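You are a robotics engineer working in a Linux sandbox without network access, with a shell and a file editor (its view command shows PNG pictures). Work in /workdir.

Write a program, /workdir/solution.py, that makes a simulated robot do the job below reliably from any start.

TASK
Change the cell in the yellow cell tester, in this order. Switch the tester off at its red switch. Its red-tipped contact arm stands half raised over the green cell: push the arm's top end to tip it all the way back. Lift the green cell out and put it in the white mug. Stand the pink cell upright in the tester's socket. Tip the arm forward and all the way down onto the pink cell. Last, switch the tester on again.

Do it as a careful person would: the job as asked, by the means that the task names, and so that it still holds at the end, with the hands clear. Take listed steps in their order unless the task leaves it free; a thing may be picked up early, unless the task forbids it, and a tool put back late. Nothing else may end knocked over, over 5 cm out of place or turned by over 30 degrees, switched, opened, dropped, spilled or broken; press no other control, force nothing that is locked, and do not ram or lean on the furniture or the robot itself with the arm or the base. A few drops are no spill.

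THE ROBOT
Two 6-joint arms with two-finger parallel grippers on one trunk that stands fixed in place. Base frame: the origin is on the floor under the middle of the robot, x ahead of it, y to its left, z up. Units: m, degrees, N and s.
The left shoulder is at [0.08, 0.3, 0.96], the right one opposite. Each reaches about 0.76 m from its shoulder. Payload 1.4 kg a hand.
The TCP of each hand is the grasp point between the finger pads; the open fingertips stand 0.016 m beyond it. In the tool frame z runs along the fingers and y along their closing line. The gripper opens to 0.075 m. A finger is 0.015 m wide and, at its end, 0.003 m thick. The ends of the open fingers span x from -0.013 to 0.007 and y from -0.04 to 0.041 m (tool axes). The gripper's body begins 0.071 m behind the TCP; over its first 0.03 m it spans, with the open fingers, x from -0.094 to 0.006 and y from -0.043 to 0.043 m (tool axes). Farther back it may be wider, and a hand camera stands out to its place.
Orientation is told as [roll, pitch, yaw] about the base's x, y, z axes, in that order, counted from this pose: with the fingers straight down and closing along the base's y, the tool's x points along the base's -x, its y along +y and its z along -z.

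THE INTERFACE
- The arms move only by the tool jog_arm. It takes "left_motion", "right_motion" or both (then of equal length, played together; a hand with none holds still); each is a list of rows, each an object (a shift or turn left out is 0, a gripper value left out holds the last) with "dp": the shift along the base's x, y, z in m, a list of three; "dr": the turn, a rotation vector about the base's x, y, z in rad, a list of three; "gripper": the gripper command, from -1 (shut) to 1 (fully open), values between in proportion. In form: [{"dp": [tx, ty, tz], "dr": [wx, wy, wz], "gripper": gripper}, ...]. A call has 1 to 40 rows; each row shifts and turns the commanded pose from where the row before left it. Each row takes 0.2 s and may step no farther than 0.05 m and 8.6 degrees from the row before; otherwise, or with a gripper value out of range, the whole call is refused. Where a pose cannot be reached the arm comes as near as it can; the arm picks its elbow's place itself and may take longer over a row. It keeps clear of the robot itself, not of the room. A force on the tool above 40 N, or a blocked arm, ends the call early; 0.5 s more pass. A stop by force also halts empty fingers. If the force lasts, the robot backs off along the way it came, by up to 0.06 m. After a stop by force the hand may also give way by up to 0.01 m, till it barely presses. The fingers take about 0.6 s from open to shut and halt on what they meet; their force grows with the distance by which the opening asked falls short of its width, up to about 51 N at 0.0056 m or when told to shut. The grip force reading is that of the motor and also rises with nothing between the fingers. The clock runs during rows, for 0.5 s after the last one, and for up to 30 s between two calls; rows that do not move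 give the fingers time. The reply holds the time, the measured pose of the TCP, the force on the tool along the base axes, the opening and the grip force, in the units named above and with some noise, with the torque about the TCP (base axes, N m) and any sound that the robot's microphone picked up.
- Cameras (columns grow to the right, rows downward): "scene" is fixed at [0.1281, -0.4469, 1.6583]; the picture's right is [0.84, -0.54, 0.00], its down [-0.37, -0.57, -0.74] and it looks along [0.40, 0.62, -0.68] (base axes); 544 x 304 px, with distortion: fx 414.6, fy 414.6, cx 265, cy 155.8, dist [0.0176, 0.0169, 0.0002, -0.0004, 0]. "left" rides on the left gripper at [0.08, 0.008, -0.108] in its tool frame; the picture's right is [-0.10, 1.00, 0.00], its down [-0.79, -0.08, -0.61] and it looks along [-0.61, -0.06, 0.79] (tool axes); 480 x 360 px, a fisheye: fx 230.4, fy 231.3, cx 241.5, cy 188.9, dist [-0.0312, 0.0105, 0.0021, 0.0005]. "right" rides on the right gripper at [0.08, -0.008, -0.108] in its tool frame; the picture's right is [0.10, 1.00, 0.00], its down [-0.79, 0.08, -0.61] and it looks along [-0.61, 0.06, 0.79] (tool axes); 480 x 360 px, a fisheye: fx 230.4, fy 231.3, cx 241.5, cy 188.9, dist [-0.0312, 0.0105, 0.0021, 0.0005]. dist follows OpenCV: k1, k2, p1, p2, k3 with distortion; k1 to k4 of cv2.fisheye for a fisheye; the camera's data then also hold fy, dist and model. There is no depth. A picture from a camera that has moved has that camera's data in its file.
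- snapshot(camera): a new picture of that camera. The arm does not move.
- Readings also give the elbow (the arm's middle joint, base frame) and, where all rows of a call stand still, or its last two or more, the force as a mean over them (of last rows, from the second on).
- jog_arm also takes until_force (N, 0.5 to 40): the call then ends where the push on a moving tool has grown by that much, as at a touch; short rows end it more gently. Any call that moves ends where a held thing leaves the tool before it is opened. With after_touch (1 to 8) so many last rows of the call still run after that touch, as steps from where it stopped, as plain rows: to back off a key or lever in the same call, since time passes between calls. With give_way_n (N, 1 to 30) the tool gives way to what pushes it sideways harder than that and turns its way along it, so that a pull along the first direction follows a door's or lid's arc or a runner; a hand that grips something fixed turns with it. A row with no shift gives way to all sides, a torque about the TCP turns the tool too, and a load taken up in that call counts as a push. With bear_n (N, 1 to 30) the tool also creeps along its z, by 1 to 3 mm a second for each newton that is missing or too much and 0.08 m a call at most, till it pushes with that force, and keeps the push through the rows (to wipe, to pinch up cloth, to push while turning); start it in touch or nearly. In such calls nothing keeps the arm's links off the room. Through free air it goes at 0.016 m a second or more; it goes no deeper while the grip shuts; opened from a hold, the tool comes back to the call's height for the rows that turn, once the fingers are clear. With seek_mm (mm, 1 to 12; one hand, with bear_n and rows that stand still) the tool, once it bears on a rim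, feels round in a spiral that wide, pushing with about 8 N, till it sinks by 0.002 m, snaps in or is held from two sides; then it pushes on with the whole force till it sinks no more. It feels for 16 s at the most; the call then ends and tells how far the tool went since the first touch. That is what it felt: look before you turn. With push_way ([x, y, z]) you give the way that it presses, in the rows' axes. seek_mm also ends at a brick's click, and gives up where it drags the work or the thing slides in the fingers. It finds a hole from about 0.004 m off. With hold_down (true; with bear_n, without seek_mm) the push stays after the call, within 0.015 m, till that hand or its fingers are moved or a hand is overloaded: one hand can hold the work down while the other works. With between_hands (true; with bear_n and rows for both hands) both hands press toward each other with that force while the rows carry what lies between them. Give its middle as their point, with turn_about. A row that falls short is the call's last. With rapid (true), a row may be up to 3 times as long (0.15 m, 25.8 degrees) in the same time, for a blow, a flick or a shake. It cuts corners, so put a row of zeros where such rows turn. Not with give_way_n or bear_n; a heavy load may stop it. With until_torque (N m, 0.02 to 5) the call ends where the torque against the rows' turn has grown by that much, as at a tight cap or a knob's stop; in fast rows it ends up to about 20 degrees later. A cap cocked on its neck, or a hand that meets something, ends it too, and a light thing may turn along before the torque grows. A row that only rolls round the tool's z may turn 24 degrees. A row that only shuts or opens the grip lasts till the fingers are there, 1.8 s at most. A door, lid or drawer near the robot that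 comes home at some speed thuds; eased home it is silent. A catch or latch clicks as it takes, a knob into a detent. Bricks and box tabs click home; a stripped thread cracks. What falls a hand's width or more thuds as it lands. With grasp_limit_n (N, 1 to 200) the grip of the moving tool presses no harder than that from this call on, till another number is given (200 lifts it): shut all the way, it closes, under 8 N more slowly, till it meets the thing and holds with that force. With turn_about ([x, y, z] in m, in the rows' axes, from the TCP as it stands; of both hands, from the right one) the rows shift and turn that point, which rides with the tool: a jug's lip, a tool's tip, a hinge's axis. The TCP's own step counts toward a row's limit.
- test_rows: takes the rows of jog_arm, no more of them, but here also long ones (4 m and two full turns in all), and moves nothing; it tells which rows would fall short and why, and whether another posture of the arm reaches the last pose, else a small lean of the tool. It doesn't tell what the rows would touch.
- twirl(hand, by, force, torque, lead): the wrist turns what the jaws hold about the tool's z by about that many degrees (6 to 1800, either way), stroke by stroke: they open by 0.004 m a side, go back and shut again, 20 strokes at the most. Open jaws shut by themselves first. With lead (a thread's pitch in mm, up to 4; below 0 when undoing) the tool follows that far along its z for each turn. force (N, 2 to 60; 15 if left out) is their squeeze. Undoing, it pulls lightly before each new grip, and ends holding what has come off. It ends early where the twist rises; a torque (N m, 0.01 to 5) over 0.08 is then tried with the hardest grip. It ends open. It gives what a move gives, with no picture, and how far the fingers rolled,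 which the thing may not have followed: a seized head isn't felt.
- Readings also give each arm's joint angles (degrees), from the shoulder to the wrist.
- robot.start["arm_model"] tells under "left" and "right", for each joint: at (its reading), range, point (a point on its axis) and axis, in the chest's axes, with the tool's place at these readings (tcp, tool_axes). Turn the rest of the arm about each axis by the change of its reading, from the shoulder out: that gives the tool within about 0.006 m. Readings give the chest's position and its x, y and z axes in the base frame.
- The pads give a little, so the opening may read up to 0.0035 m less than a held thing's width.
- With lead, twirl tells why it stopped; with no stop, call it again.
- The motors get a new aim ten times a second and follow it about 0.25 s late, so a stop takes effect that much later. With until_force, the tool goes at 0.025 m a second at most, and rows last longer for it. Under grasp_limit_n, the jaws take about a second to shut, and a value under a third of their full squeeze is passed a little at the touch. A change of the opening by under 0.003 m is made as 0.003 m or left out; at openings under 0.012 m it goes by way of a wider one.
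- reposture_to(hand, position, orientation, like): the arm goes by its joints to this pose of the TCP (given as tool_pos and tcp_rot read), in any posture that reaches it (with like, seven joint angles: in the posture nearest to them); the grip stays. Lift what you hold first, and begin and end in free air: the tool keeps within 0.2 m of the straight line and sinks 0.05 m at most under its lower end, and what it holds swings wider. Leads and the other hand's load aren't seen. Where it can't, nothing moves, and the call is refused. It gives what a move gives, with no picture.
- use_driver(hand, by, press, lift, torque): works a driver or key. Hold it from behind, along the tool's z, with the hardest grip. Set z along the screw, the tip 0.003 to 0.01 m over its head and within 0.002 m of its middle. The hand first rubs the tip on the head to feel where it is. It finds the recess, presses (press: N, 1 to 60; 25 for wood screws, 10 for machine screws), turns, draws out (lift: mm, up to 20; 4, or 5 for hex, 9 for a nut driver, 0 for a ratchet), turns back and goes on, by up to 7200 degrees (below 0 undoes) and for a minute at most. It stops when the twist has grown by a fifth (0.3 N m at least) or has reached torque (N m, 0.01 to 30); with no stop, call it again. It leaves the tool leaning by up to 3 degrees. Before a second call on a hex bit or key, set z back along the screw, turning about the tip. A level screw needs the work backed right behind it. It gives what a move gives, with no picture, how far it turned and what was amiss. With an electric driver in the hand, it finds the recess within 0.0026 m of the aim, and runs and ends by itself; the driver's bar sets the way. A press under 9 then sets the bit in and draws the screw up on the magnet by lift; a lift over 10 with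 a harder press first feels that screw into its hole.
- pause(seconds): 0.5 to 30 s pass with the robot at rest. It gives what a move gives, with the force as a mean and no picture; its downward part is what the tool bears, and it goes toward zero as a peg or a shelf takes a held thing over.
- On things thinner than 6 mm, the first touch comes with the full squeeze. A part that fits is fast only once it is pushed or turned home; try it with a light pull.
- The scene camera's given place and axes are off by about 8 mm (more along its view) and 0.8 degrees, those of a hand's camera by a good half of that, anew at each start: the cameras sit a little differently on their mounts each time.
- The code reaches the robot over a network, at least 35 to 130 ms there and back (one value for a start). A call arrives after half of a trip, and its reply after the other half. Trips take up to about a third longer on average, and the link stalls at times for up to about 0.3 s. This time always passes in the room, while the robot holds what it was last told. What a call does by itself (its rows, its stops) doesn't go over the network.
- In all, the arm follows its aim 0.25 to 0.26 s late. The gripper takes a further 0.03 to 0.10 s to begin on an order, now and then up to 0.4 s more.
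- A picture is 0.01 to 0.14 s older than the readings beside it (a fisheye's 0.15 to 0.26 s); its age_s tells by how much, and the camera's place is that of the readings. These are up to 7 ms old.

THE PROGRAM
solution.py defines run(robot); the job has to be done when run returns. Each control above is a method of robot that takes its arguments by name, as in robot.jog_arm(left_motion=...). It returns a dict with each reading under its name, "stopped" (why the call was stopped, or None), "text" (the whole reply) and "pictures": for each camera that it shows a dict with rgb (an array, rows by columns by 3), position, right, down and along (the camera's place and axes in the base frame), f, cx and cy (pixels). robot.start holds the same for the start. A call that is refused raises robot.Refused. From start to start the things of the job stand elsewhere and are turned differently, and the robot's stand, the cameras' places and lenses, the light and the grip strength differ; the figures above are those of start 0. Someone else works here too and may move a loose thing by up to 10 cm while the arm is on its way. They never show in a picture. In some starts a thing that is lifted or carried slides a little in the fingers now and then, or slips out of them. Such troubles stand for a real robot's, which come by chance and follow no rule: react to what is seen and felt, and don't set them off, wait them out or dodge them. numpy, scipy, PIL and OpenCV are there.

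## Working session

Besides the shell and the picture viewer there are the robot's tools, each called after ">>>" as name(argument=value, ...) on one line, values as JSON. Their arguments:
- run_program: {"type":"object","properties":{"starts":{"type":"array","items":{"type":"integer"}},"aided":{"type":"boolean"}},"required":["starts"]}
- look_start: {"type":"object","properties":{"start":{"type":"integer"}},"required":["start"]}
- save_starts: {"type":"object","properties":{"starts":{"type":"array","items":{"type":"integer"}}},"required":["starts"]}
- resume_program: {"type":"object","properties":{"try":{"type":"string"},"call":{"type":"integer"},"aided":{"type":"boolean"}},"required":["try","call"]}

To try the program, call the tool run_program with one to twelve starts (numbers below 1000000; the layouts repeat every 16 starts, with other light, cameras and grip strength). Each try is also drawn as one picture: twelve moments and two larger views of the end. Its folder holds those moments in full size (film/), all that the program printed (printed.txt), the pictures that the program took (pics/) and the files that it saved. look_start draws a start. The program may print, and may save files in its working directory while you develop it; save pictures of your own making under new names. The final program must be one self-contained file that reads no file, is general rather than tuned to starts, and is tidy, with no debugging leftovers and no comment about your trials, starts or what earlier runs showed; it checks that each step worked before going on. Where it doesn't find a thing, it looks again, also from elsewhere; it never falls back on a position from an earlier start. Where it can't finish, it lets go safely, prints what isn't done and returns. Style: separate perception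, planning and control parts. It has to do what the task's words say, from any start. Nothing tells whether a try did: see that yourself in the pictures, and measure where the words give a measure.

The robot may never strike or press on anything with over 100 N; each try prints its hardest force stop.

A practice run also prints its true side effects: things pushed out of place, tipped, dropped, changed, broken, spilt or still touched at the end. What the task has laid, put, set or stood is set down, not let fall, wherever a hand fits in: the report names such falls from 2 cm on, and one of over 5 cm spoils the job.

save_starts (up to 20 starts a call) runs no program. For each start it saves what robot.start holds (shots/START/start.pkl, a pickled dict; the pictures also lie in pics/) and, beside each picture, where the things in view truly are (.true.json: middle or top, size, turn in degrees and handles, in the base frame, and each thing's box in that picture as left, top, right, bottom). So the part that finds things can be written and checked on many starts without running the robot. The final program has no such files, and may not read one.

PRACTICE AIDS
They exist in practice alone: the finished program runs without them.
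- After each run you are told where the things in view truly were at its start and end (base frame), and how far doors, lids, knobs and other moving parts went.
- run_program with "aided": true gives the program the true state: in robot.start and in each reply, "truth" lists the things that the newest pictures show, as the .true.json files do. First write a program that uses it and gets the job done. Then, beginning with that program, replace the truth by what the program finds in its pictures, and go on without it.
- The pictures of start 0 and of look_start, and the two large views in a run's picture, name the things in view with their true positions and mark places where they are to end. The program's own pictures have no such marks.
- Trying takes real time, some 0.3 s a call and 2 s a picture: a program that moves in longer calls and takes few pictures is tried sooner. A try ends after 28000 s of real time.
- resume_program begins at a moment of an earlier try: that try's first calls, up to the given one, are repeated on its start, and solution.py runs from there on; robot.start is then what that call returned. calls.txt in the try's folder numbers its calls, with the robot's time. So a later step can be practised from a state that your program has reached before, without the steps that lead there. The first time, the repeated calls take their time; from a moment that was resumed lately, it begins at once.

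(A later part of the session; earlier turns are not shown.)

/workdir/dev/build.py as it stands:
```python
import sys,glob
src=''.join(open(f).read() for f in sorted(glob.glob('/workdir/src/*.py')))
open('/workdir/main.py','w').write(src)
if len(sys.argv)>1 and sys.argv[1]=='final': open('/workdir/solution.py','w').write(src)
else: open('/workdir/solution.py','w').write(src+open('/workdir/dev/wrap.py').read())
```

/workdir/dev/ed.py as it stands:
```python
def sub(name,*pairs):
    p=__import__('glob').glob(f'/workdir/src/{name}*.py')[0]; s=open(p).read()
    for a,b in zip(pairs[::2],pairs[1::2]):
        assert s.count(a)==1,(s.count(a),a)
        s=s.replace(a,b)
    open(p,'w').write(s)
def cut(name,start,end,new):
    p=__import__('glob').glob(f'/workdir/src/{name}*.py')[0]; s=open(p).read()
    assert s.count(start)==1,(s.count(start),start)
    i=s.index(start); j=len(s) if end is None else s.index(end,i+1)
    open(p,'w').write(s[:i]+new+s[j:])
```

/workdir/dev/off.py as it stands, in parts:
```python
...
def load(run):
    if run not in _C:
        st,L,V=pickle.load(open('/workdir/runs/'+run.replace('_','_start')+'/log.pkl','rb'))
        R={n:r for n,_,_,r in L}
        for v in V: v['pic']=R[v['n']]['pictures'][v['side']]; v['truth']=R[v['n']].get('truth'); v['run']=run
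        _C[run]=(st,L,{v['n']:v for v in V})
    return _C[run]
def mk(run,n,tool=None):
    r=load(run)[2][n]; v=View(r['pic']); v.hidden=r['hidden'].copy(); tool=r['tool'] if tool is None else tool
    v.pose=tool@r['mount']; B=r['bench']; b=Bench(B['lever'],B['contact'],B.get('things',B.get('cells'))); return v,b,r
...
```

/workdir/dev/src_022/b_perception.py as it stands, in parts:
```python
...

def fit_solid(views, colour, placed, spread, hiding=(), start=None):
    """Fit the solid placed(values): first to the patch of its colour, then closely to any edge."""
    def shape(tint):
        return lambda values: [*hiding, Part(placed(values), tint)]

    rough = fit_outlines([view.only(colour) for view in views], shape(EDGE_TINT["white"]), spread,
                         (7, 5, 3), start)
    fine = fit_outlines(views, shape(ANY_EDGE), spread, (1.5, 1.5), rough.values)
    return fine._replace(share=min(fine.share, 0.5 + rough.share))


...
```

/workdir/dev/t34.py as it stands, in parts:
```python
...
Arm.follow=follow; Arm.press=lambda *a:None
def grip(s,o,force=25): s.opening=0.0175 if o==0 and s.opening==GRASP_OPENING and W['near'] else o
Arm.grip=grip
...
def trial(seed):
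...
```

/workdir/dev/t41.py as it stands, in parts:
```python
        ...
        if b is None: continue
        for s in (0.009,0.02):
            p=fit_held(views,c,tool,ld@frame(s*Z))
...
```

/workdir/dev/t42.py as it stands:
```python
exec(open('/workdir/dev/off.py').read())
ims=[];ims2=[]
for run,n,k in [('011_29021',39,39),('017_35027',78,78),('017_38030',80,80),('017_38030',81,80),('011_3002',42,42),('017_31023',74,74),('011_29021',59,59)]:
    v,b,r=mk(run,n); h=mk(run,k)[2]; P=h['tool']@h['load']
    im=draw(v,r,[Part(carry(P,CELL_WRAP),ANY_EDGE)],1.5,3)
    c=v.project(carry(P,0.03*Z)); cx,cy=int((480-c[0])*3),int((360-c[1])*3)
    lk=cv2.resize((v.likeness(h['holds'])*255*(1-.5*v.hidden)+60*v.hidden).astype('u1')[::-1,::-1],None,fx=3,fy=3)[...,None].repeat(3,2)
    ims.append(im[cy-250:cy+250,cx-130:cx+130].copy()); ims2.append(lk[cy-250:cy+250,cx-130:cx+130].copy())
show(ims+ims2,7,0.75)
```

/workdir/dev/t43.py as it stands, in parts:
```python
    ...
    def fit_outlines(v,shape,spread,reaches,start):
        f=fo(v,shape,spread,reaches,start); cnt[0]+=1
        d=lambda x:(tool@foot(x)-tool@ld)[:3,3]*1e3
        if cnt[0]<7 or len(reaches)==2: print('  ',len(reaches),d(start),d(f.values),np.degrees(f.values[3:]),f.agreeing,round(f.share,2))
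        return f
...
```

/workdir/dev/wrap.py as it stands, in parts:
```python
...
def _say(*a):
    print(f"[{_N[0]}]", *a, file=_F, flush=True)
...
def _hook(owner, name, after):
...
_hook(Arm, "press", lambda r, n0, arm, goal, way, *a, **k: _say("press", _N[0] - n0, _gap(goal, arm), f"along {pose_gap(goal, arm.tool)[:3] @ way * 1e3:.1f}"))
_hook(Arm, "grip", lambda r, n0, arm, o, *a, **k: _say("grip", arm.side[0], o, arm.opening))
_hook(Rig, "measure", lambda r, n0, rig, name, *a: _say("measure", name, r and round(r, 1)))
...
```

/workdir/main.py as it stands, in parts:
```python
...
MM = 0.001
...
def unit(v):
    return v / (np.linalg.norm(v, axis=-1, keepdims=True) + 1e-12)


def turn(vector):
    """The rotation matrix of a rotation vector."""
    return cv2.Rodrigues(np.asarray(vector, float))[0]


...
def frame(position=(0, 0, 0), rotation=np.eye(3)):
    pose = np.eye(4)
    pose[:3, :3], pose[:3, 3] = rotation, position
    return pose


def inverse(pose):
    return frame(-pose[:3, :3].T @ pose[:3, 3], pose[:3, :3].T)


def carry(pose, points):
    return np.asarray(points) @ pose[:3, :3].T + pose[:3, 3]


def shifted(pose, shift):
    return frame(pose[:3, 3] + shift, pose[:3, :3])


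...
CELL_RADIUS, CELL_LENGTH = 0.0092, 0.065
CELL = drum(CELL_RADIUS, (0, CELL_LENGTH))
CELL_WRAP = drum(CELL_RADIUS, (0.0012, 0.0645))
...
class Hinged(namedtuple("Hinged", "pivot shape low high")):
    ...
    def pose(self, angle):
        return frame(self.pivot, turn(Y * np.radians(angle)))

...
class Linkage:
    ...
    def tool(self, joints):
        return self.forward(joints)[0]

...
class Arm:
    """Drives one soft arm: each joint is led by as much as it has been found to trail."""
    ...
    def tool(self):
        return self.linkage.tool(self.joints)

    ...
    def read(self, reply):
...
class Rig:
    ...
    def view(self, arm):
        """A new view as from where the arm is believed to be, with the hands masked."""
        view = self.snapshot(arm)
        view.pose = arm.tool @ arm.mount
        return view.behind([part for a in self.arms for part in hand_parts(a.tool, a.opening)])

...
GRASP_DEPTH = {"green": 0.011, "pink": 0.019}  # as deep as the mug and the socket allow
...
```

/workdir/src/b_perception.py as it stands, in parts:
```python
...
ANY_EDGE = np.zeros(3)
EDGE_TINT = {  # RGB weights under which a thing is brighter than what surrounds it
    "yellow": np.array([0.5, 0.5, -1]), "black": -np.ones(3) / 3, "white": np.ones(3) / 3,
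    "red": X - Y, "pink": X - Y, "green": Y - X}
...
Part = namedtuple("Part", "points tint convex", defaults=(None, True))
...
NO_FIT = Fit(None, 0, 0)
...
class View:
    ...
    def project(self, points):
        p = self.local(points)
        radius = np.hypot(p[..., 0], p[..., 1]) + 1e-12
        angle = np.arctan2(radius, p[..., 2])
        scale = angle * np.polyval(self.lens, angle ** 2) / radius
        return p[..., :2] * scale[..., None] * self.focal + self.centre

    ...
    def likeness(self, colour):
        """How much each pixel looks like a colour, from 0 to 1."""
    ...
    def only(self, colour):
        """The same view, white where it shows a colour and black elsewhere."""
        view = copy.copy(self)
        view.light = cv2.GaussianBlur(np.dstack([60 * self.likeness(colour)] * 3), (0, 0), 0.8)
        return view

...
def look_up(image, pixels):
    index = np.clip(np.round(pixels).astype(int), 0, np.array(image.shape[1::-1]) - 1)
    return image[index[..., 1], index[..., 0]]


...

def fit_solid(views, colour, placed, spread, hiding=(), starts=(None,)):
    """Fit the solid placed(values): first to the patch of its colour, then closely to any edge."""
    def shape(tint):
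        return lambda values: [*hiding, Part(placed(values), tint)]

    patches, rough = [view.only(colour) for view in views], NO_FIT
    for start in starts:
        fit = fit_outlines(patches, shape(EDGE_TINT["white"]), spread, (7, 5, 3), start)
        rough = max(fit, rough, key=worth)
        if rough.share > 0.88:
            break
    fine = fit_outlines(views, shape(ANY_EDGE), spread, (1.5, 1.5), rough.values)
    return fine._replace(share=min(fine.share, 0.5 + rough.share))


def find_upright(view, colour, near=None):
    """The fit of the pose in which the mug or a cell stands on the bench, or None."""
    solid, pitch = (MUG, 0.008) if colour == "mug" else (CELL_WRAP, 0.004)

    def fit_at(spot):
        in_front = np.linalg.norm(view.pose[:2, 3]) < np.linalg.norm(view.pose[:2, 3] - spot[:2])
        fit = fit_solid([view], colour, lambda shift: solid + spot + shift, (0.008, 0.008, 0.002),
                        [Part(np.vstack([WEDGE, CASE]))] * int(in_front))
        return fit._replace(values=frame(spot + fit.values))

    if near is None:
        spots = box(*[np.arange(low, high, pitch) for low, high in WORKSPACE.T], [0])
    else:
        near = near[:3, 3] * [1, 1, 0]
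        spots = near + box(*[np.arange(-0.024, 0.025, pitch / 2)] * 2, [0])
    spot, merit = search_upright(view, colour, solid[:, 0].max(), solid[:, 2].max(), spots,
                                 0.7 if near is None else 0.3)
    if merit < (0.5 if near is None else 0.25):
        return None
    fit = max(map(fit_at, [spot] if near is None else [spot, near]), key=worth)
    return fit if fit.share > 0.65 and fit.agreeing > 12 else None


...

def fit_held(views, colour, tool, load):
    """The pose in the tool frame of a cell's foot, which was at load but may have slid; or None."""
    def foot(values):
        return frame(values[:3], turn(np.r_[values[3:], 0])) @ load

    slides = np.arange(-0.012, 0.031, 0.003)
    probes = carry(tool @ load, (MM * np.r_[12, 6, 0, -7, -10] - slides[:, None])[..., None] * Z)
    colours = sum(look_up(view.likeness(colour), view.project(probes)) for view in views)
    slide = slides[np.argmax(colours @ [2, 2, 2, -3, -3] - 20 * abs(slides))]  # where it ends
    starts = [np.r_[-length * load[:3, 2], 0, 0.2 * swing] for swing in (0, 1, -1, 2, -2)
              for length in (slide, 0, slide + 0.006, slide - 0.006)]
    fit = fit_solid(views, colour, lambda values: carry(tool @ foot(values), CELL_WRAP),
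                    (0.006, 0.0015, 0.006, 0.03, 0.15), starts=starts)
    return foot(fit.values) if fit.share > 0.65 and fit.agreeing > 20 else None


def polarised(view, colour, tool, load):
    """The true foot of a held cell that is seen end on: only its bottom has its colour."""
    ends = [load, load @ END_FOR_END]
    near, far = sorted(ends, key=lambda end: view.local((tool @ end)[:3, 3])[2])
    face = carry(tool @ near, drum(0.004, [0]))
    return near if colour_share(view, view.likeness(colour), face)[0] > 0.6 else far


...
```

```bash
cd /workdir && python3 - <<'E'
exec(open('dev/ed.py').read())
cut('b_','def fit_solid(','def find_upright','''def fit_solid(views, colour, placed, spread, hiding=()):
    """Fit the solid placed(values): first to the patch of its colour, then closely to any edge."""
    def shape(tint):
        return lambda values: [*hiding, Part(placed(values), tint)]

    rough = fit_outlines([view.only(colour) for view in views], shape(EDGE_TINT["white"]), spread,
                         (7, 5, 3))
    fine = fit_outlines(views, shape(ANY_EDGE), spread, (1.5, 1.5), rough.values)
    return fine._replace(share=min(fine.share, 0.5 + rough.share))


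''')
cut('b_','def fit_held(','def polarised','''def slid(views, colour, foot):
    """A cell's foot, shifted along the cell to about where the views show its colour to end."""
    shifts = MM * np.arange(-30, 13)
    probes = carry(foot, (shifts[:, None] + MM * np.r_[6, 2, 0, -2, -5, -7, -9])[..., None] * Z)
    colours = sum(look_up(view.likeness(colour), view.project(probes)) for view in views)
    merit = colours @ [1, 1, 1, 0, -1, -1, -1] - 20 * abs(shifts)
    return foot @ frame(shifts[merit.argmax()] * Z)


def fit_held(views, colour, tool, load):
    """The pose in the tool frame of a cell's foot, which was at load but may have slid; or None."""
    def guesses():
        for swing in (0, 0.2, -0.2, 0.4, -0.4):
            swung = frame(rotation=turn(swing * Y)) @ load
            yield inverse(tool) @ slid(views, colour, tool @ swung)
            yield swung

    best = NO_FIT
    for guess in guesses():
        def foot(values):
            return frame(values[:3], turn(np.r_[values[3:], 0])) @ guess

        fit = fit_solid(views, colour, lambda values: carry(tool @ foot(values), CELL_WRAP),
                        (0.006, 0.0015, 0.006, 0.03, 0.15))
        best = max(best, fit._replace(values=foot(fit.values)), key=worth)
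        if best.share > 0.82:
            break
    return best.values if best.share > 0.65 and best.agreeing > 20 else None


''')
E
python3 dev/build.py >/dev/null; for i in 0 1; do OMP_NUM_THREADS=1 timeout 550 python3 dev/t41.py $i 2 > my/t41_$i.txt 2>&1 & done; wait; cat my/t41_*.txt | head -120
```

```text
011_20012 [70, 71] pink old [-0.4  0.2 -0. ] new [-2.2  1.4  0.1]
    011_22014 [41] green prior 0.009 [-9.9 -1.5  1.3]
    011_22014 [41] green prior 0.02 [-9.9 -1.5  1.3]
011_28020 [62, 63] pink old [-0.4  0.2 -6.4] new [-0.2  0.3 -0.4]
011_3002 [42] green old [1.6 1.2 0.3] new [-2.1 -1.  -0.1]
    011_3002 [42] green prior 0.009 [4.3 2.6 0.4]
    011_3002 [42] green prior 0.02 [4.3 2.6 0.4]
    015_10 [52] green prior 0.009 [ 3.5  1.4 -0.7]
    015_10 [52] green prior 0.02 [ 3.5  1.4 -0.7]
016_12 [67] green old [-1.1 -0.2  0.6] new [ 0.1  0.1 -0.5]
016_9 [54] green old [-0.2 -0.3  0.6] new [ 3.4  0.5 -0.7]
016_9 [63] green old [0.4 0.  0.1] new [ 1.2  0.4 -1.2]
016_9 [65] green old [-0.7 -0.3  0. ] new [ 0.4  0.2 -1.2]
017_31023 [50] green old [-0.4 -0.1 -8.7] new [ 0.8  0.4 -0.3]
017_41033 [87, 88] pink old [ 0.4 -0.3  0.1] new [-0.9  0.4  0.2]
123 0.06111719991056908 0.021927021869918694
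011_21013 [45] green old [-0.6 -0.2 -0.1] new [ 1.2  0.3 -1.1]
011_27019 [41] green old [-0.1  0.2  0.8] new [ 2.1  1.  -0.3]
011_27019 [63] pink old [-0.4 -0.2  0.3] new [ 2.5 -0.8  0.9]
    011_27019 [63] pink prior 0.009 [-3.9  0.8  7.5]
011_29021 [59] pink old [-0.7 -0.9  0.5] new [-3.6 -0.5  0.4]
    011_29021 [59] pink prior 0.009 [ 6.4 -0.8  0. ]
    011_29021 [59] pink prior 0.02 [ 6.4 -0.8  0. ]
017_38030 [80, 81] pink old [ 2.8 -2.5 -0.8] new [ 1.  -0.9  0.3]
017_40032 [69] pink old [ -1.5  -0.1 -13. ] new [  1.3  -0.7 -14.1]
114 0.05812952804385964 0.022092413429824563
```

```bash
cd /workdir && sed -i 's/        if best.share > 0.82:/        if best.share > 0.9:/' src/b_perception.py && python3 dev/build.py >/dev/null; for i in 0 1; do OMP_NUM_THREADS=1 timeout 550 python3 dev/t41.py $i 2 > my/t41_$i.txt 2>&1 & done; wait; cat my/t41_*.txt | head -120
```

```text
011_20012 [70, 71] pink old [-0.4  0.2 -0. ] new [-2.2  1.4  0.1]
011_22014 [41] green old [-0.7 -0.9  0.8] new [-9.5 -2.3  1.8]
011_22014 [45] green old [ 1.9  0.7 -1. ] new [ 3.8  1.3 -1.4]
011_22014 [64] pink old [0.1 0.1 0.5] new [-1.4  0.2 -0.2]
011_24016 [69, 70] pink old [ 0.5 -0.4  0.1] new [ 1.8 -1.2 -0.7]
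    011_28020 [40] green prior 0.009 [-5.3 -1.5  1.3]
    011_28020 [40] green prior 0.02 [-5.3 -1.5  1.3]
011_28020 [62, 63] pink old [-0.4  0.2 -6.4] new [-3.9  2.3 -0.3]
    011_28020 [62, 63] pink prior 0.02 [ 3.7 -2.  -0. ]
011_3002 [42] green old [1.6 1.2 0.3] new [5.8 3.8 0.9]
    015_10 [52] green prior 0.009 [ 3.5  1.4 -0.7]
    015_10 [52] green prior 0.02 [ 3.5  1.4 -0.7]
016_12 [65] green old [1.5 0.3 1.6] new [-1.8 -0.2  1.9]
016_12 [67] green old [-1.1 -0.2  0.6] new [ 0.1  0.1 -0.5]
    016_12 [67] green prior 0.009 [-4.  -0.9  1.7]
    016_12 [67] green prior 0.02 [-4.  -0.9  1.7]
016_12 [97] pink old [-3.6  0.3 -2.3] new [-2.3  0.1 -2.3]
    016_12 [97] pink prior 0.009 [-4.   0.7  0.2]
    016_12 [97] pink prior 0.02 [-4.   0.7  0.2]
016_12 [104, 105] pink old [-0.3  0.2  0.1] new [ 1.2 -0.6  0.3]
016_9 [54] green old [-0.2 -0.3  0.6] new [ 3.4  0.5 -0.7]
016_9 [63] green old [0.4 0.  0.1] new [ 3.6  1.3 -1.8]
016_9 [65] green old [-0.7 -0.3  0. ] new [ 0.4  0.2 -1.2]
017_31023 [48] green old [ 2.5  0.9 -0.8] new [-1.9 -0.7 -0.5]
    017_31023 [48] green prior 0.009 [3.5 1.3 0.2]
    017_31023 [48] green prior 0.02 [3.5 1.3 0.2]
017_31023 [50] green old [-0.4 -0.1 -8.7] new [-4.  -1.4  0.1]
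017_31023 [52] green old [1.3 0.6 8.2] new [4.9 1.9 7.6]
    017_31023 [52] green prior 0.009 [-9.1 -3.3  1.3]
017_31023 [54] green old [-0.6 -0.3  0.3] new [-3.4 -1.3  0.6]
    017_31023 [54] green prior 0.009 [ 7.3  2.6 -1.4]
    017_31023 [54] green prior 0.02 [ 7.3  2.6 -1.4]
017_37029 [49] green old [ 2.4  0.5 -0.2] new [ 5.2  1.4 -0.3]
    017_37029 [49] green prior 0.009 [-3.2 -1.1  0.4]
    017_37029 [49] green prior 0.02 [-3.2 -1.1  0.4]
017_41033 [53] green old [ 0.3  0.3 -0.9] new [-2.3 -0.9 -0.5]
017_41033 [55] green old [-1.1 -0.5  0.7] new [-2.5 -1.   0.3]
017_41033 [87, 88] pink old [ 0.4 -0.3  0.1] new [-0.9  0.4  0.2]
123 0.06416508478861786 0.05166286660162587
011_21013 [45] green old [-0.6 -0.2 -0.1] new [-2.4 -0.7  0.3]
011_27019 [41] green old [-0.1  0.2  0.8] new [ 4.8  2.1 -1. ]
    011_27019 [41] green prior 0.009 [-6.2 -2.3  1.6]
    011_27019 [41] green prior 0.02 [-6.2 -2.3  1.6]
011_27019 [43] green old [-0.2  0.  -0. ] new [-1.8 -0.5  0. ]
011_27019 [45] green old [ 1.   0.4 -0.7] new [-1.  -0.3  0.1]
011_27019 [63] pink old [-0.4 -0.2  0.3] new [ 3.9 -1.   0.8]
011_29021 [37] green old [-0.4 -0.9  0.9] new [-3.6 -1.1  0.9]
011_29021 [59] pink old [-0.7 -0.9  0.5] new [-3.3 -0.6  0.1]
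    011_29021 [59] pink prior 0.009 [ 6.2 -0.8  0.4]
    011_29021 [59] pink prior 0.02 [ 6.2 -0.8  0.4]
011_4003 [38] green old [ 2.2  0.5 -0.1] new [3.4 0.7 0.1]
015_3 [43] green old [ 2.9 -0.1  1.3] new [4.4 0.1 1.2]
015_3 [47] green old [-1.9 -0.6  1.1] new [ 1.8  0.7 -0.6]
    015_3 [47] green prior 0.009 [-5.1 -1.8  1.9]
    015_3 [47] green prior 0.02 [-5.1 -1.8  1.9]
015_3 [100] pink old [-0.1 -0.8  1.4] new [-0.2 -0.8  4.1]
    016_8 [78] green prior 0.009 [-3.4 -0.9  1.6]
    016_8 [78] green prior 0.02 [-3.4 -0.9  1.6]
017_34026 [69, 70] pink old [ 0.8 -0.5 -0. ] new [ 1.8 -1.1  0. ]
017_36028 [85, 86] pink old [0.1 0.  0.1] new [-1.1  0.8  0.2]
017_38030 [44] green old [0.6 0.1 1.9] new [-1.4 -0.2  2.1]
017_38030 [80, 81] pink old [ 2.8 -2.5 -0.8] new [ 1.  -0.9  0.3]
017_40032 [69] pink old [ -1.5  -0.1 -13. ] new [  1.3  -0.7 -14.1]
114 0.06109958083333334 0.04687288015789483
```

```bash
cd /workdir && python3 - <<'E'
exec(open('dev/ed.py').read())
sub('b_','def fit_solid(views, colour, placed, spread, hiding=()):','def fit_solid(views, colour, placed, spread, hiding=(), start=None):',
'''                         (7, 5, 3))
''','''                         (7, 5, 3), start)
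''')
cut('b_','def slid(','def polarised','''def slide_seen(views, colour, foot):
    """About how far a cell has slid toward its foot, from where its colour ends; 0 if hardly."""
    slides = MM * np.arange(-12, 31)
    probes = carry(foot, (MM * np.r_[6, 2, 0, -5, -7, -9] - slides[:, None])[..., None] * Z)
    colours = sum(look_up(view.likeness(colour), view.project(probes)) for view in views)
    slide = slides[np.argmax(colours @ [1, 1, 1, -1, -1, -1] - 20 * abs(slides))]
    return slide if abs(slide) > 0.003 else 0.0


def fit_held(views, colour, tool, load):
    """The pose in the tool frame of a cell's foot, which was at load but may have slid; or None."""
    slide = -slide_seen(views, colour, tool @ load) * load[:3, 2]

    def foot(values):
        return frame(values[:3], turn(np.r_[values[3:], 0])) @ shifted(load, slide)

    best = NO_FIT
    for swing, back in itertools.product((0, 0.2, -0.2, 0.4, -0.4), (0, 1)[:1 + slide.any()]):
        fit = fit_solid(views, colour, lambda values: carry(tool @ foot(values), CELL_WRAP),
                        (0.006, 0.0015, 0.006, 0.03, 0.15), start=np.r_[-back * slide, 0, swing])
        best = max(best, fit, key=worth)
        if best.share > 0.88:
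            break
    return foot(best.values) if best.share > 0.65 and best.agreeing > 20 else None


''')
E
python3 dev/build.py >/dev/null; for i in 0 1; do OMP_NUM_THREADS=1 timeout 550 python3 dev/t41.py $i 2 > my/t41_$i.txt 2>&1 & done; wait; cat my/t41_*.txt | head -120
```

```text
011_28020 [62, 63] pink old [-0.4  0.2 -6.4] new [ 0.1  0.1 -0.4]
    015_10 [50] green prior 0.009 [2.5 0.8 8.5]
    015_10 [52] green prior 0.009 [3.4 1.3 8.1]
    015_10 [54] green prior 0.009 [3.9 1.6 7.9]
016_12 [67] green old [-1.1 -0.2  0.6] new [ 0.1  0.1 -0.5]
016_9 [63] green old [0.4 0.  0.1] new [ 1.2  0.4 -1.2]
017_31023 [50] green old [-0.4 -0.1 -8.7] new [ 0.8  0.4 -0.3]
017_31023 [52] green old [1.3 0.6 8.2] new [-0.3 -0.   9.3]
123 0.07670478434146337 0.03519237294308949
    015_5 [75] green prior 0.02 None
    017_34026 [43] green prior 0.009 [3.  1.  6.3]
    017_34026 [45] green prior 0.009 None
    017_34026 [45] green prior 0.02 [1.5 0.6 4.8]
017_38030 [80, 81] pink old [ 2.8 -2.5 -0.8] new [-0.2  0.   0.3]
    017_38030 [80, 81] pink prior 0.02 [ 3.  -2.5 -1.1]
017_40032 [69] pink old [ -1.5  -0.1 -13. ] new [  1.3  -0.7 -14.1]
114 0.06799710573684198 0.03289431382456144
```

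```bash
cd /workdir && sed -i "s/^for run,n,k in .*/for run,n,k in [('015_10',50,50),('015_10',54,54),('017_34026',43,43),('017_34026',45,45),('015_5',75,75),('017_40032',69,69)]:/; s/,7,0.75/,6,0.75/" dev/t42.py && python3 dev/t42.py
```

```text
(no output)
```

View /workdir/my/m.png

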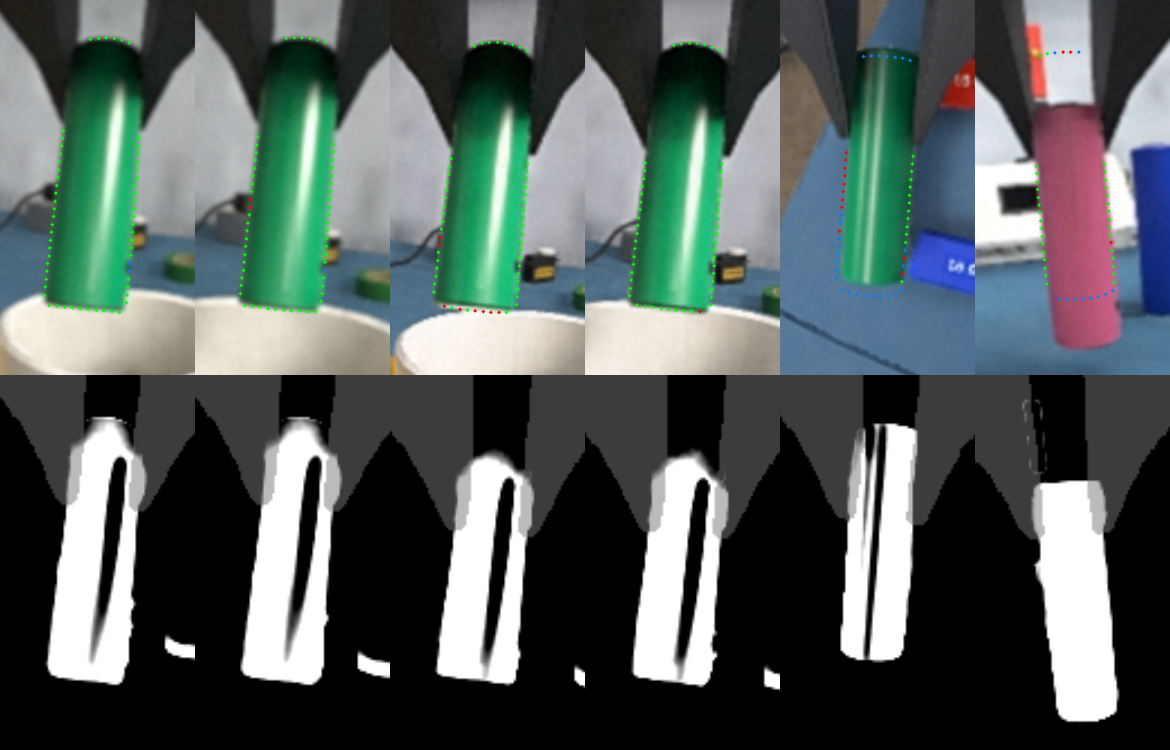

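```bash
cd /workdir && python3 - <<'E'
exec(open('dev/ed.py').read())
cut('b_','def slide_seen(','    slide = slides[np','''def slide_seen(views, colour, tool, load):
    """About how far a held cell has slid down, from where its colour ends; 0 if hardly."""
    slides = MM * np.arange(-12, 31)
    axis = carry(load, (MM * np.r_[6, 2, 0, -5, -7, -9] - slides[:, None])[..., None] * Z)
    probes = carry(tool, [axis + side * Y for side in (-0.005, 0, 0.005)])
    colours = sum(look_up(view.likeness(colour), view.project(probes)).max(0) for view in views)
''')
sub('b_','slide_seen(views, colour, tool @ load)','slide_seen(views, colour, tool, load)')
E
python3 dev/build.py >/dev/null; for i in 0 1; do OMP_NUM_THREADS=1 timeout 550 python3 dev/t41.py $i 2 > my/t41_$i.txt 2>&1 & done; wait; cat my/t41_*.txt | head -120
sed -i 's/def grip(s,o,force=25)/def grip(s,o,force=25)/' dev/t34.py
(OMP_NUM_THREADS=1 timeout 450 python3 dev/t34.py 0 40 > my/t34_a.txt 2>&1; echo done >> my/t34_a.txt) & (OMP_NUM_THREADS=1 timeout 450 python3 dev/t34.py 40 80 > my/t34_b.txt 2>&1; echo done >> my/t34_b.txt); wait; cat my/t34_[ab].txt
```

```text
011_28020 [62, 63] pink old [-0.4  0.2 -6.4] new [ 0.1  0.1 -0.4]
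    015_10 [50] green prior 0.009 [2.5 0.8 8.5]
    015_10 [52] green prior 0.009 [3.4 1.3 8.1]
    015_10 [54] green prior 0.009 [3.9 1.6 7.9]
016_12 [67] green old [-1.1 -0.2  0.6] new [ 0.1  0.1 -0.5]
016_9 [63] green old [0.4 0.  0.1] new [ 1.2  0.4 -1.2]
017_31023 [50] green old [-0.4 -0.1 -8.7] new [ 0.8  0.4 -0.3]
017_31023 [52] green old [1.3 0.6 8.2] new [-0.3 -0.   9.3]
123 0.0757404123495933 0.03664016226016262
    011_27019 [73, 74] pink prior 0.02 [-0.2  0.1 -9.2]
    017_34026 [43] green prior 0.009 [3.  1.  6.3]
    017_34026 [45] green prior 0.009 None
    017_34026 [45] green prior 0.02 [1.5 0.6 4.8]
017_38030 [80, 81] pink old [ 2.8 -2.5 -0.8] new [-0.2  0.   0.3]
    017_38030 [80, 81] pink prior 0.02 [ 3.  -2.5 -1.2]
017_40032 [69] pink old [ -1.5  -0.1 -13. ] new [  1.3  -0.7 -14.1]
114 0.06734983299122807 0.03640215557017528
done
79 (0.68, 0.07) blue [-35.9 200.1] pink[-29.6  95. ] ['move_pink', 'get_hold_of', 'lift_pink'] no hand can get there
done
```

```bash
cd /workdir && cat > dev/t43.py <<'E'
exec(open('/workdir/dev/off.py').read())
fo=fit_outlines
for run,ks,s in [('015_10',[52],.009),('017_34026',[45],.009),('017_34026',[45],.0)]:
    views=[mk(run,k)[0] for k in ks]; r=mk(run,ks[0])[2]; tool,ld=r['tool'],r['load']; l2=ld@frame(s*Z)
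    sl=slide_seen(views,r['holds'],tool,l2); print(run,sl*1e3)
    def foot(values): return frame(values[:3], turn(np.r_[values[3:], 0])) @ l2@frame(-sl*Z)
    cnt=[0]
    def fit_outlines(v,shape,spread,reaches,start):
        f=fo(v,shape,spread,reaches,start); cnt[0]+=1
        d=lambda x:(tool@foot(x)-tool@ld)[:3,3]*1e3
        if cnt[0]<9: print('  ',len(reaches),d(start),d(f.values),np.degrees(f.values[3:]),f.agreeing,round(f.share,2))
        return f
    fit_held(views,r['holds'],tool,l2)
E
python3 dev/t43.py
```

```text
015_10 0.0
   3 [2.6 1.  8.6] [7.1 2.9 6.8] [-0.1  1.4] 33 0.66
   2 [7.1 2.9 6.8] [3.4 1.3 8. ] [ 0.1 -1.1] 34 0.68
   3 [-5.9 -2.5 12.9] [7.  2.9 6.8] [-0.1  1.5] 34 0.65
   2 [7.  2.9 6.8] [3.4 1.3 8. ] [ 0.2 -1.3] 34 0.68
   3 [11.7  4.7  6.2] [7.1 2.9 6.8] [-0.1  1.4] 33 0.66
   2 [7.1 2.9 6.8] [3.4 1.3 8. ] [ 0.1 -1.1] 34 0.68
   3 [-13.4  -5.6  18.9] [7.1 2.9 6.9] [-0.1  1.4] 33 0.66
   2 [7.1 2.9 6.9] [3.4 1.3 8. ] [ 0.1 -1.2] 34 0.68
017_34026 0.0
   3 [2.9 1.1 8.4] [7.2 3.2 6.5] [-0.2 -1.1] 28 0.64
   2 [7.2 3.2 6.5] [1.8 0.6 9.2] [ 0. -0.] 27 0.63
   3 [-4.4 -1.9 12.3] [7.3 3.2 6.8] [-0.2 -1.1] 27 0.63
   2 [7.3 3.2 6.8] [1.9 0.7 9.2] [ 0. -0.] 27 0.63
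   3 [10.7  4.4  6.3] [7.2 3.2 6.5] [-0.2 -1.1] 28 0.64
   2 [7.2 3.2 6.5] [1.8 0.7 9.1] [ 0.  -0.1] 27 0.63
   3 [-10.8  -4.7  17.6] [8.2 3.5 8.9] [-0.1 -1.7] 24 0.62
   2 [8.2 3.5 8.9] [1.4 0.4 9.3] [0.1 0.2] 25 0.6
017_34026 0.0
   3 [0. 0. 0.] [ 5.   2.3 -1.2] [-0.1 -1.8] 43 0.83
   2 [ 5.   2.3 -1.2] [ 0.1 -0.  -0.3] [ 0.2 -0.7] 54 1.0
```

```bash
cd /workdir && python3 - <<'E'
exec(open('dev/ed.py').read())
cut('b_','def slide_seen(','def fit_held','''def slide_seen(view, colour, foot):
    """About how far a cell has slid toward its foot, from where its colour ends; 0 if hardly."""
    slides = MM * np.arange(-12, 31)
    toward = CELL_RADIUS * unit(carry(inverse(foot), view.pose[:3, 3]) * [1, 1, 0])
    heights = (MM * np.r_[7, 5, 3, -1, -3, -5] - slides[:, None])[..., None] * Z
    probes = carry(foot, [turn(side * Z) @ toward + heights for side in (-0.5, 0, 0.5)])
    colours = look_up(view.likeness(colour), view.project(probes)).max(0)
    slide = slides[np.argmax(colours @ [1, 1, 1, -1, -1, -1] - 20 * abs(slides))]
    return slide if abs(slide) > 0.002 else 0.0


''')
sub('b_','slide_seen(views, colour, tool, load)','slide_seen(views[0], colour, tool @ load)')
E
python3 dev/build.py >/dev/null; sed -i 's/for s in (0.009,0.02)/for s in (0.005,0.01,0.02)/' dev/t41.py; for i in 0 1; do OMP_NUM_THREADS=1 timeout 550 python3 dev/t41.py $i 2 > my/t41_$i.txt 2>&1 & done; wait; cat my/t41_*.txt | head -120
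```

```text
011_28020 [62, 63] pink old [-0.4  0.2 -6.4] new [ 0.1  0.1 -0.4]
016_12 [67] green old [-1.1 -0.2  0.6] new [ 0.1  0.1 -0.5]
016_9 [63] green old [0.4 0.  0.1] new [ 1.2  0.4 -1.2]
017_31023 [50] green old [-0.4 -0.1 -8.7] new [ 0.8  0.4 -0.3]
017_31023 [52] green old [1.3 0.6 8.2] new [-0.3 -0.   9.3]
123 0.06775272595121962 0.031292011780487745
    011_4003 [38] green prior 0.005 [-3.3 -0.6  1.1]
    011_4003 [38] green prior 0.01 [-3.8 -0.7  1.3]
    011_4003 [38] green prior 0.02 [-3.7 -0.7  1.3]
017_38030 [80, 81] pink old [ 2.8 -2.5 -0.8] new [-0.2  0.   0.3]
017_40032 [69] pink old [ -1.5  -0.1 -13. ] new [  1.   -0.6 -14. ]
114 0.05942686493859643 0.02826440960526317
```

```bash
cd /workdir && cat > dev/t44.py <<'E'
import sys
sys.argv=['x','0','0']
exec(open('/workdir/dev/t34.py').read())
for d in (0.019,0.016,0.013):
    GRASP_DEPTH['pink']=d
    print(d,trial(79))
E
OMP_NUM_THREADS=1 python3 dev/t44.py; grep -h "survey" runs/0*_start{10,26,3002,34026}/trace.txt | cut -c1-120 | awk 'NR%7==1' | head; (OMP_NUM_THREADS=1 timeout 450 python3 dev/t34.py 80 130 > my/t34_a.txt 2>&1; echo done >> my/t34_a.txt) & (OMP_NUM_THREADS=1 timeout 450 python3 dev/t34.py 130 180 > my/t34_b.txt 2>&1; echo done >> my/t34_b.txt); wait; cat my/t34_[ab].txt
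```

```text
0.019 79 (0.68, 0.07) blue [-35.9 200.1] pink[-29.6  95. ] ['move_pink', 'get_hold_of', 'lift_pink'] no hand can get there
0.016 79 (0.68, 0.07) blue [-35.9 200.1] pink[-29.6  95. ] ['move_pink', 'get_hold_of', 'lift_pink'] no hand can get there
0.013 79 (0.68, 0.07) blue [-35.9 200.1] pink[-29.6  95. ] ['move_pink', 'get_hold_of', 'lift_pink'] no hand can get there
[6] survey {'green': '[ 0.  0. 50.]', 'blue': '[-79.9 190.1   0. ]', 'mug': '[ -14.6 -130.8   -0.1]', 'pink': '[-105.4  
[118] survey {'blue': '[-79.2 190.2   0.2]', 'mug': '[ -10.3 -127.6   -0.3]'} 28 | switch=-0.0 arm=100.0 c664,-60,873/90
[55] survey {'blue': '[-79.5 190.7   0. ]', 'pink': '[-104.5  276.1    0.1]', 'mug': '[ -15.6 -130.5    0.4]'} 26 | 
done
144 (0.68, 0.07) blue [-31.7 221.6] pink[-44.9  92.5] ['move_pink', 'get_hold_of', 'lift_pink'] no hand can get there
donegrep: runs/0*_start26/trace.txt: No such file or directory
```

```bash
cd /workdir && python3 - <<'E'
exec(open('dev/ed.py').read())
s=open('dev/wrap.py').read()
if 'release' not in s:
    s=s.replace('_hook(Arm, "grip",','''_rel = Arm.release
def _release(arm, o):
    _say("release", arm.holds, "lowest", round(carry(arm.tool @ arm.load, CELL)[:, 2].min() * 1e3, 1), "depth", round((CELL_LENGTH - inverse(arm.load)[2, 3]) * 1e3, 1)); _rel(arm, o)
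Arm.release = _release
_hook(Arm, "grip",''')
    open('dev/wrap.py','w').write(s)
E
python3 dev/build.py; awk 'length>100' main.py; python3 -m pyflakes main.py 2>/dev/null
```

```text
(no output)
```

>>> run_program(starts=[40032,10,42034,43035,44036,45037,46038,47039,48040,49041,50042,51043])

```text
start 40032: the program ran to its end; ended at 281 s after 150 calls; force stops 0; side effects: none; picture: runs/024_start40032/film.png
truly, at the start (base frame, m): cell tester power switch middle [0.556, 0.011, 0.914], turned to 44.0 degrees (shut 0.0, open 44.0); cell tester contact arm middle [0.644, -0.03, 1.004], turned to 44.9 degrees (shut 0.0, open 100.0); lithium cell middle [0.63, -0.03, 0.943], turned 0.0 degrees; blank mug middle [0.615, -0.178, 0.907], turned 0.0 degrees; lithium cell middle [0.504, 0.202, 0.893], turned -34.0 degrees; cell tester socket top [0.63, -0.03, 0.91], turned -90.0 degrees; memory stick middle [0.556, -0.249, 0.864], turned -80.0 degrees; memory stick middle [0.537, -0.185, 0.864], turned -74.0 degrees; lithium cell middle [0.55, 0.16, 0.893], turned 0.0 degrees; brass nozzle middle [0.54, -0.5, 0.869], turned 0.0 degrees; unprogrammed circuit board middle [0.56, 0.48, 0.866], turned -83.0 degrees; file dock start button middle [0.674, -0.284, 0.9], slid to -0.0 (shut 0.0, open 0.004); cell charger power switch middle [0.687, 0.244, 0.905], turned to -0.0 degrees (shut 0.0, open 44.0); pasted circuit board middle [0.56, 0.58, 0.866], turned -90.0 degrees; ball bearing middle [0.54, -0.6, 0.865], turned 0.0 degrees; cell tester middle [0.607, -0.03, 0.918], turned -90.0 degrees
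truly, at the end (base frame, m): cell tester power switch middle [0.556, 0.011, 0.914], turned to 44.0 degrees (shut 0.0, open 44.0); cell tester contact arm middle [0.635, -0.03, 0.982], turned to 0.3 degrees (shut 0.0, open 100.0); blank mug middle [0.615, -0.178, 0.907], turned 0.0 degrees; lithium cell middle [0.631, -0.03, 0.943], turned -52.0 degrees; cell tester socket top [0.63, -0.03, 0.91], turned -90.0 degrees; lithium cell middle [0.55, 0.16, 0.893], turned 0.0 degrees; memory stick middle [0.556, -0.249, 0.864], turned -80.0 degrees; memory stick middle [0.537, -0.185, 0.864], turned -74.0 degrees; file dock start button middle [0.674, -0.284, 0.9], slid to -0.0 (shut 0.0, open 0.004); cell charger power switch middle [0.687, 0.244, 0.905], turned to -0.0 degrees (shut 0.0, open 44.0); programming jig start button middle [0.679, 0.41, 0.9], slid to -0.0 (shut 0.0, open 0.004); unprogrammed circuit board middle [0.56, 0.48, 0.866], turned -83.0 degrees; brass nozzle middle [0.54, -0.5, 0.869], turned 0.0 degrees; cell tester middle [0.607, -0.03, 0.918], turned -90.0 degrees; cell charger middle [0.757, 0.2, 0.918], turned -90.0 degrees; cell charger left contact arm middle [0.828, 0.245, 1.014], turned to 100.0 degrees (shut 0.0, open 100.0)
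truly, parts that move: cell tester power switch turns from 0 (shut) to 44 (open) degrees: 44 at the start, 0 to 44 on the way, 44 at the end; cell tester contact arm turns from 0 (shut) to 100 (open) degrees: 44.9 at the start, 0.1 to 100 on the way, 0.3 at the end; file dock start button slides from 0 (shut) to 4 (open) mm: -0 at the start, -0 to -0 on the way, -0 at the end; cell charger power switch turns from 0 (shut) to 44 (open) degrees: -0 at the start, -0 to -0 on the way, -0 at the end; programming jig start button slides from 0 (shut) to 4 (open) mm: -0 at the start, -0 to -0 on the way, -0 at the end; electronics bench second drawer slides from 0 (shut) to 340 (open) mm: 0 at the start, 0 to 0 on the way, 0 at the end; cell charger right contact arm turns from 0 (shut) to 100 (open) degrees: 100 at the start, 100 to 100 on the way, 100 at the end; cell charger left contact arm turns from 0 (shut) to 100 (open) degrees: 100 at the start, 100 to 100 on the way, 100 at the end

start 10: the program ran to its end; ended at 298 s after 147 calls; force stops 0; side effects: none; picture: runs/024_start10/film.png
truly, at the start (base frame, m): cell tester power switch middle [0.606, 0.111, 0.914], turned to 44.0 degrees (shut 0.0, open 44.0); cell tester contact arm middle [0.694, 0.07, 1.004], turned to 44.9 degrees (shut 0.0, open 100.0); lithium cell middle [0.68, 0.07, 0.943], turned 0.0 degrees; blank mug middle [0.665, -0.078, 0.907], turned 0.0 degrees; lithium cell middle [0.575, 0.345, 0.893], turned -86.0 degrees; cell tester socket top [0.68, 0.07, 0.91], turned -90.0 degrees; lithium cell middle [0.6, 0.26, 0.893], turned 0.0 degrees; brass nozzle middle [0.59, -0.4, 0.869], turned 0.0 degrees; memory stick middle [0.606, -0.149, 0.864], turned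 -80.0 degrees; ball bearing middle [0.59, -0.5, 0.865], turned 0.0 degrees; memory stick middle [0.587, -0.085, 0.864], turned -74.0 degrees; cell charger power switch middle [0.737, 0.344, 0.905], turned to -0.0 degrees (shut 0.0, open 44.0); file dock start button middle [0.724, -0.184, 0.9], slid to -0.0 (shut 0.0, open 0.004); cell tester middle [0.657, 0.07, 0.918], turned -90.0 degrees; unprogrammed circuit board middle [0.61, 0.58, 0.866], turned -83.0 degrees; electronics bench second drawer middle [0.692, 0.12, 0.746], slid to 0.0 (shut 0.0, open 0.34)
truly, at the end (base frame, m): cell tester power switch middle [0.607, 0.112, 0.914], turned to 44.0 degrees (shut 0.0, open 44.0); cell tester contact arm middle [0.686, 0.07, 0.982], turned to 0.3 degrees (shut 0.0, open 100.0); blank mug middle [0.665, -0.078, 0.907], turned -1.0 degrees; lithium cell middle [0.683, 0.07, 0.943], turned -114.0 degrees; cell tester socket top [0.681, 0.07, 0.91], turned -90.0 degrees; lithium cell middle [0.6, 0.26, 0.893], turned 0.0 degrees; memory stick middle [0.606, -0.149, 0.864], turned -80.0 degrees; brass nozzle middle [0.59, -0.4, 0.869], turned 0.0 degrees; memory stick middle [0.587, -0.085, 0.864], turned -74.0 degrees; file dock start button middle [0.724, -0.184, 0.9], slid to -0.0 (shut 0.0, open 0.004); cell tester middle [0.658, 0.07, 0.918], turned -90.0 degrees; ball bearing middle [0.59, -0.5, 0.865], turned 0.0 degrees; cell charger power switch middle [0.737, 0.344, 0.905], turned to -0.0 degrees (shut 0.0, open 44.0); coil winder bobbin middle [0.83, -0.356, 0.97], turned to -0.0 degrees (shut 0.0, open 360.0); cell charger middle [0.807, 0.3, 0.918], turned -90.0 degrees; programming jig start button middle [0.729, 0.511, 0.9], slid to -0.0 (shut 0.0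, open 0.004)
truly, parts that move: cell tester power switch turns from 0 (shut) to 44 (open) degrees: 44 at the start, 0 to 44 on the way, 44 at the end; cell tester contact arm turns from 0 (shut) to 100 (open) degrees: 44.9 at the start, 0.1 to 100 on the way, 0.3 at the end; cell charger power switch turns from 0 (shut) to 44 (open) degrees: -0 at the start, -0 to -0 on the way, -0 at the end; file dock start button slides from 0 (shut) to 4 (open) mm: -0 at the start, -0 to -0 on the way, -0 at the end; electronics bench second drawer slides from 0 (shut) to 340 (open) mm: 0 at the start, 0 to 0 on the way, 0 at the end; electronics bench third drawer slides from 0 (shut) to 340 (open) mm: 0 at the start, 0 to 0 on the way, 0 at the end; coil winder bobbin turns from 0 (shut) to 360 (open) degrees: -0 at the start, -0 to -0 on the way, -0 at the end; programming jig start button slides from 0 (shut) to 4 (open) mm: -0 at the start, -0 to -0 on the way, -0 at the end

start 42034: the program ran to its end; ended at 276 s after 147 calls; force stops 0; side effects: none; picture: runs/024_start42034/film.png
truly, at the start (base frame, m): cell tester power switch middle [0.556, 0.011, 0.914], turned to 44.0 degrees (shut 0.0, open 44.0); cell tester contact arm middle [0.644, -0.03, 1.004], turned to 44.9 degrees (shut 0.0, open 100.0); lithium cell middle [0.63, -0.03, 0.943], turned 0.0 degrees; blank mug middle [0.615, -0.178, 0.907], turned 0.0 degrees; lithium cell middle [0.507, 0.056, 0.893], turned -45.0 degrees; cell tester socket top [0.63, -0.03, 0.91], turned -90.0 degrees; memory stick middle [0.556, -0.249, 0.864], turned -80.0 degrees; memory stick middle [0.537, -0.185, 0.864], turned -74.0 degrees; lithium cell middle [0.55, 0.16, 0.893],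 turned 0.0 degrees; brass nozzle middle [0.54, -0.5, 0.869], turned 0.0 degrees; unprogrammed circuit board middle [0.56, 0.48, 0.866], turned -83.0 degrees; cell charger power switch middle [0.687, 0.244, 0.905], turned to -0.0 degrees (shut 0.0, open 44.0); programming jig start button middle [0.679, 0.41, 0.9], slid to -0.0 (shut 0.0, open 0.004); pasted circuit board middle [0.56, 0.58, 0.866], turned -90.0 degrees; ball bearing middle [0.54, -0.6, 0.865], turned 0.0 degrees; cell tester middle [0.607, -0.03, 0.918], turned -90.0 degrees
truly, at the end (base frame, m): cell tester power switch middle [0.557, 0.011, 0.914], turned to 44.0 degrees (shut 0.0, open 44.0); cell tester contact arm middle [0.636, -0.03, 0.982], turned to 0.3 degrees (shut 0.0, open 100.0); lithium cell middle [0.624, -0.155, 0.896], turned 4.0 degrees; blank mug middle [0.615, -0.178, 0.907], turned 0.0 degrees; lithium cell middle [0.631, -0.03, 0.943], turned -59.0 degrees; cell tester socket top [0.631, -0.03, 0.91], turned -90.0 degrees; lithium cell middle [0.55, 0.16, 0.893], turned 0.0 degrees; memory stick middle [0.556, -0.249, 0.864], turned -80.0 degrees; memory stick middle [0.537, -0.185, 0.864], turned -74.0 degrees; file dock start button middle [0.674, -0.284, 0.9], slid to -0.0 (shut 0.0, open 0.004); cell charger power switch middle [0.687, 0.244, 0.905], turned to -0.0 degrees (shut 0.0, open 44.0); unprogrammed circuit board middle [0.56, 0.48, 0.866], turned -83.0 degrees; programming jig start button middle [0.679, 0.41, 0.9], slid to -0.0 (shut 0.0, open 0.004); cell tester middle [0.608, -0.03, 0.918], turned -90.0 degrees; brass nozzle middle [0.54, -0.5, 0.869], turned 0.0 degrees; cell charger middle [0.757, 0.2, 0.918], turned -90.0 degrees
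truly, parts that move: cell tester power switch turns from 0 (shut) to 44 (open) degrees: 44 at the start, -0 to 44 on the way, 44 at the end; cell tester contact arm turns from 0 (shut) to 100 (open) degrees: 44.9 at the start, 0.1 to 100 on the way, 0.3 at the end; cell charger power switch turns from 0 (shut) to 44 (open) degrees: -0 at the start, -0 to -0 on the way, -0 at the end; programming jig start button slides from 0 (shut) to 4 (open) mm: -0 at the start, -0 to -0 on the way, -0 at the end; cell charger left contact arm turns from 0 (shut) to 100 (open) degrees: 100 at the start, 100 to 100 on the way, 100 at the end; file dock start button slides from 0 (shut) to 4 (open) mm: -0 at the start, -0 to -0 on the way, -0 at the end; electronics bench second drawer slides from 0 (shut) to 340 (open) mm: 0 at the start, 0 to 0 on the way, 0 at the end; cell charger right contact arm turns from 0 (shut) to 100 (open) degrees: 100 at the start, 100 to 100 on the way, 100 at the end

start 43035: the program ran to its end; ended at 273 s after 141 calls; force stops 0; side effects: none; picture: runs/024_start43035/film.png
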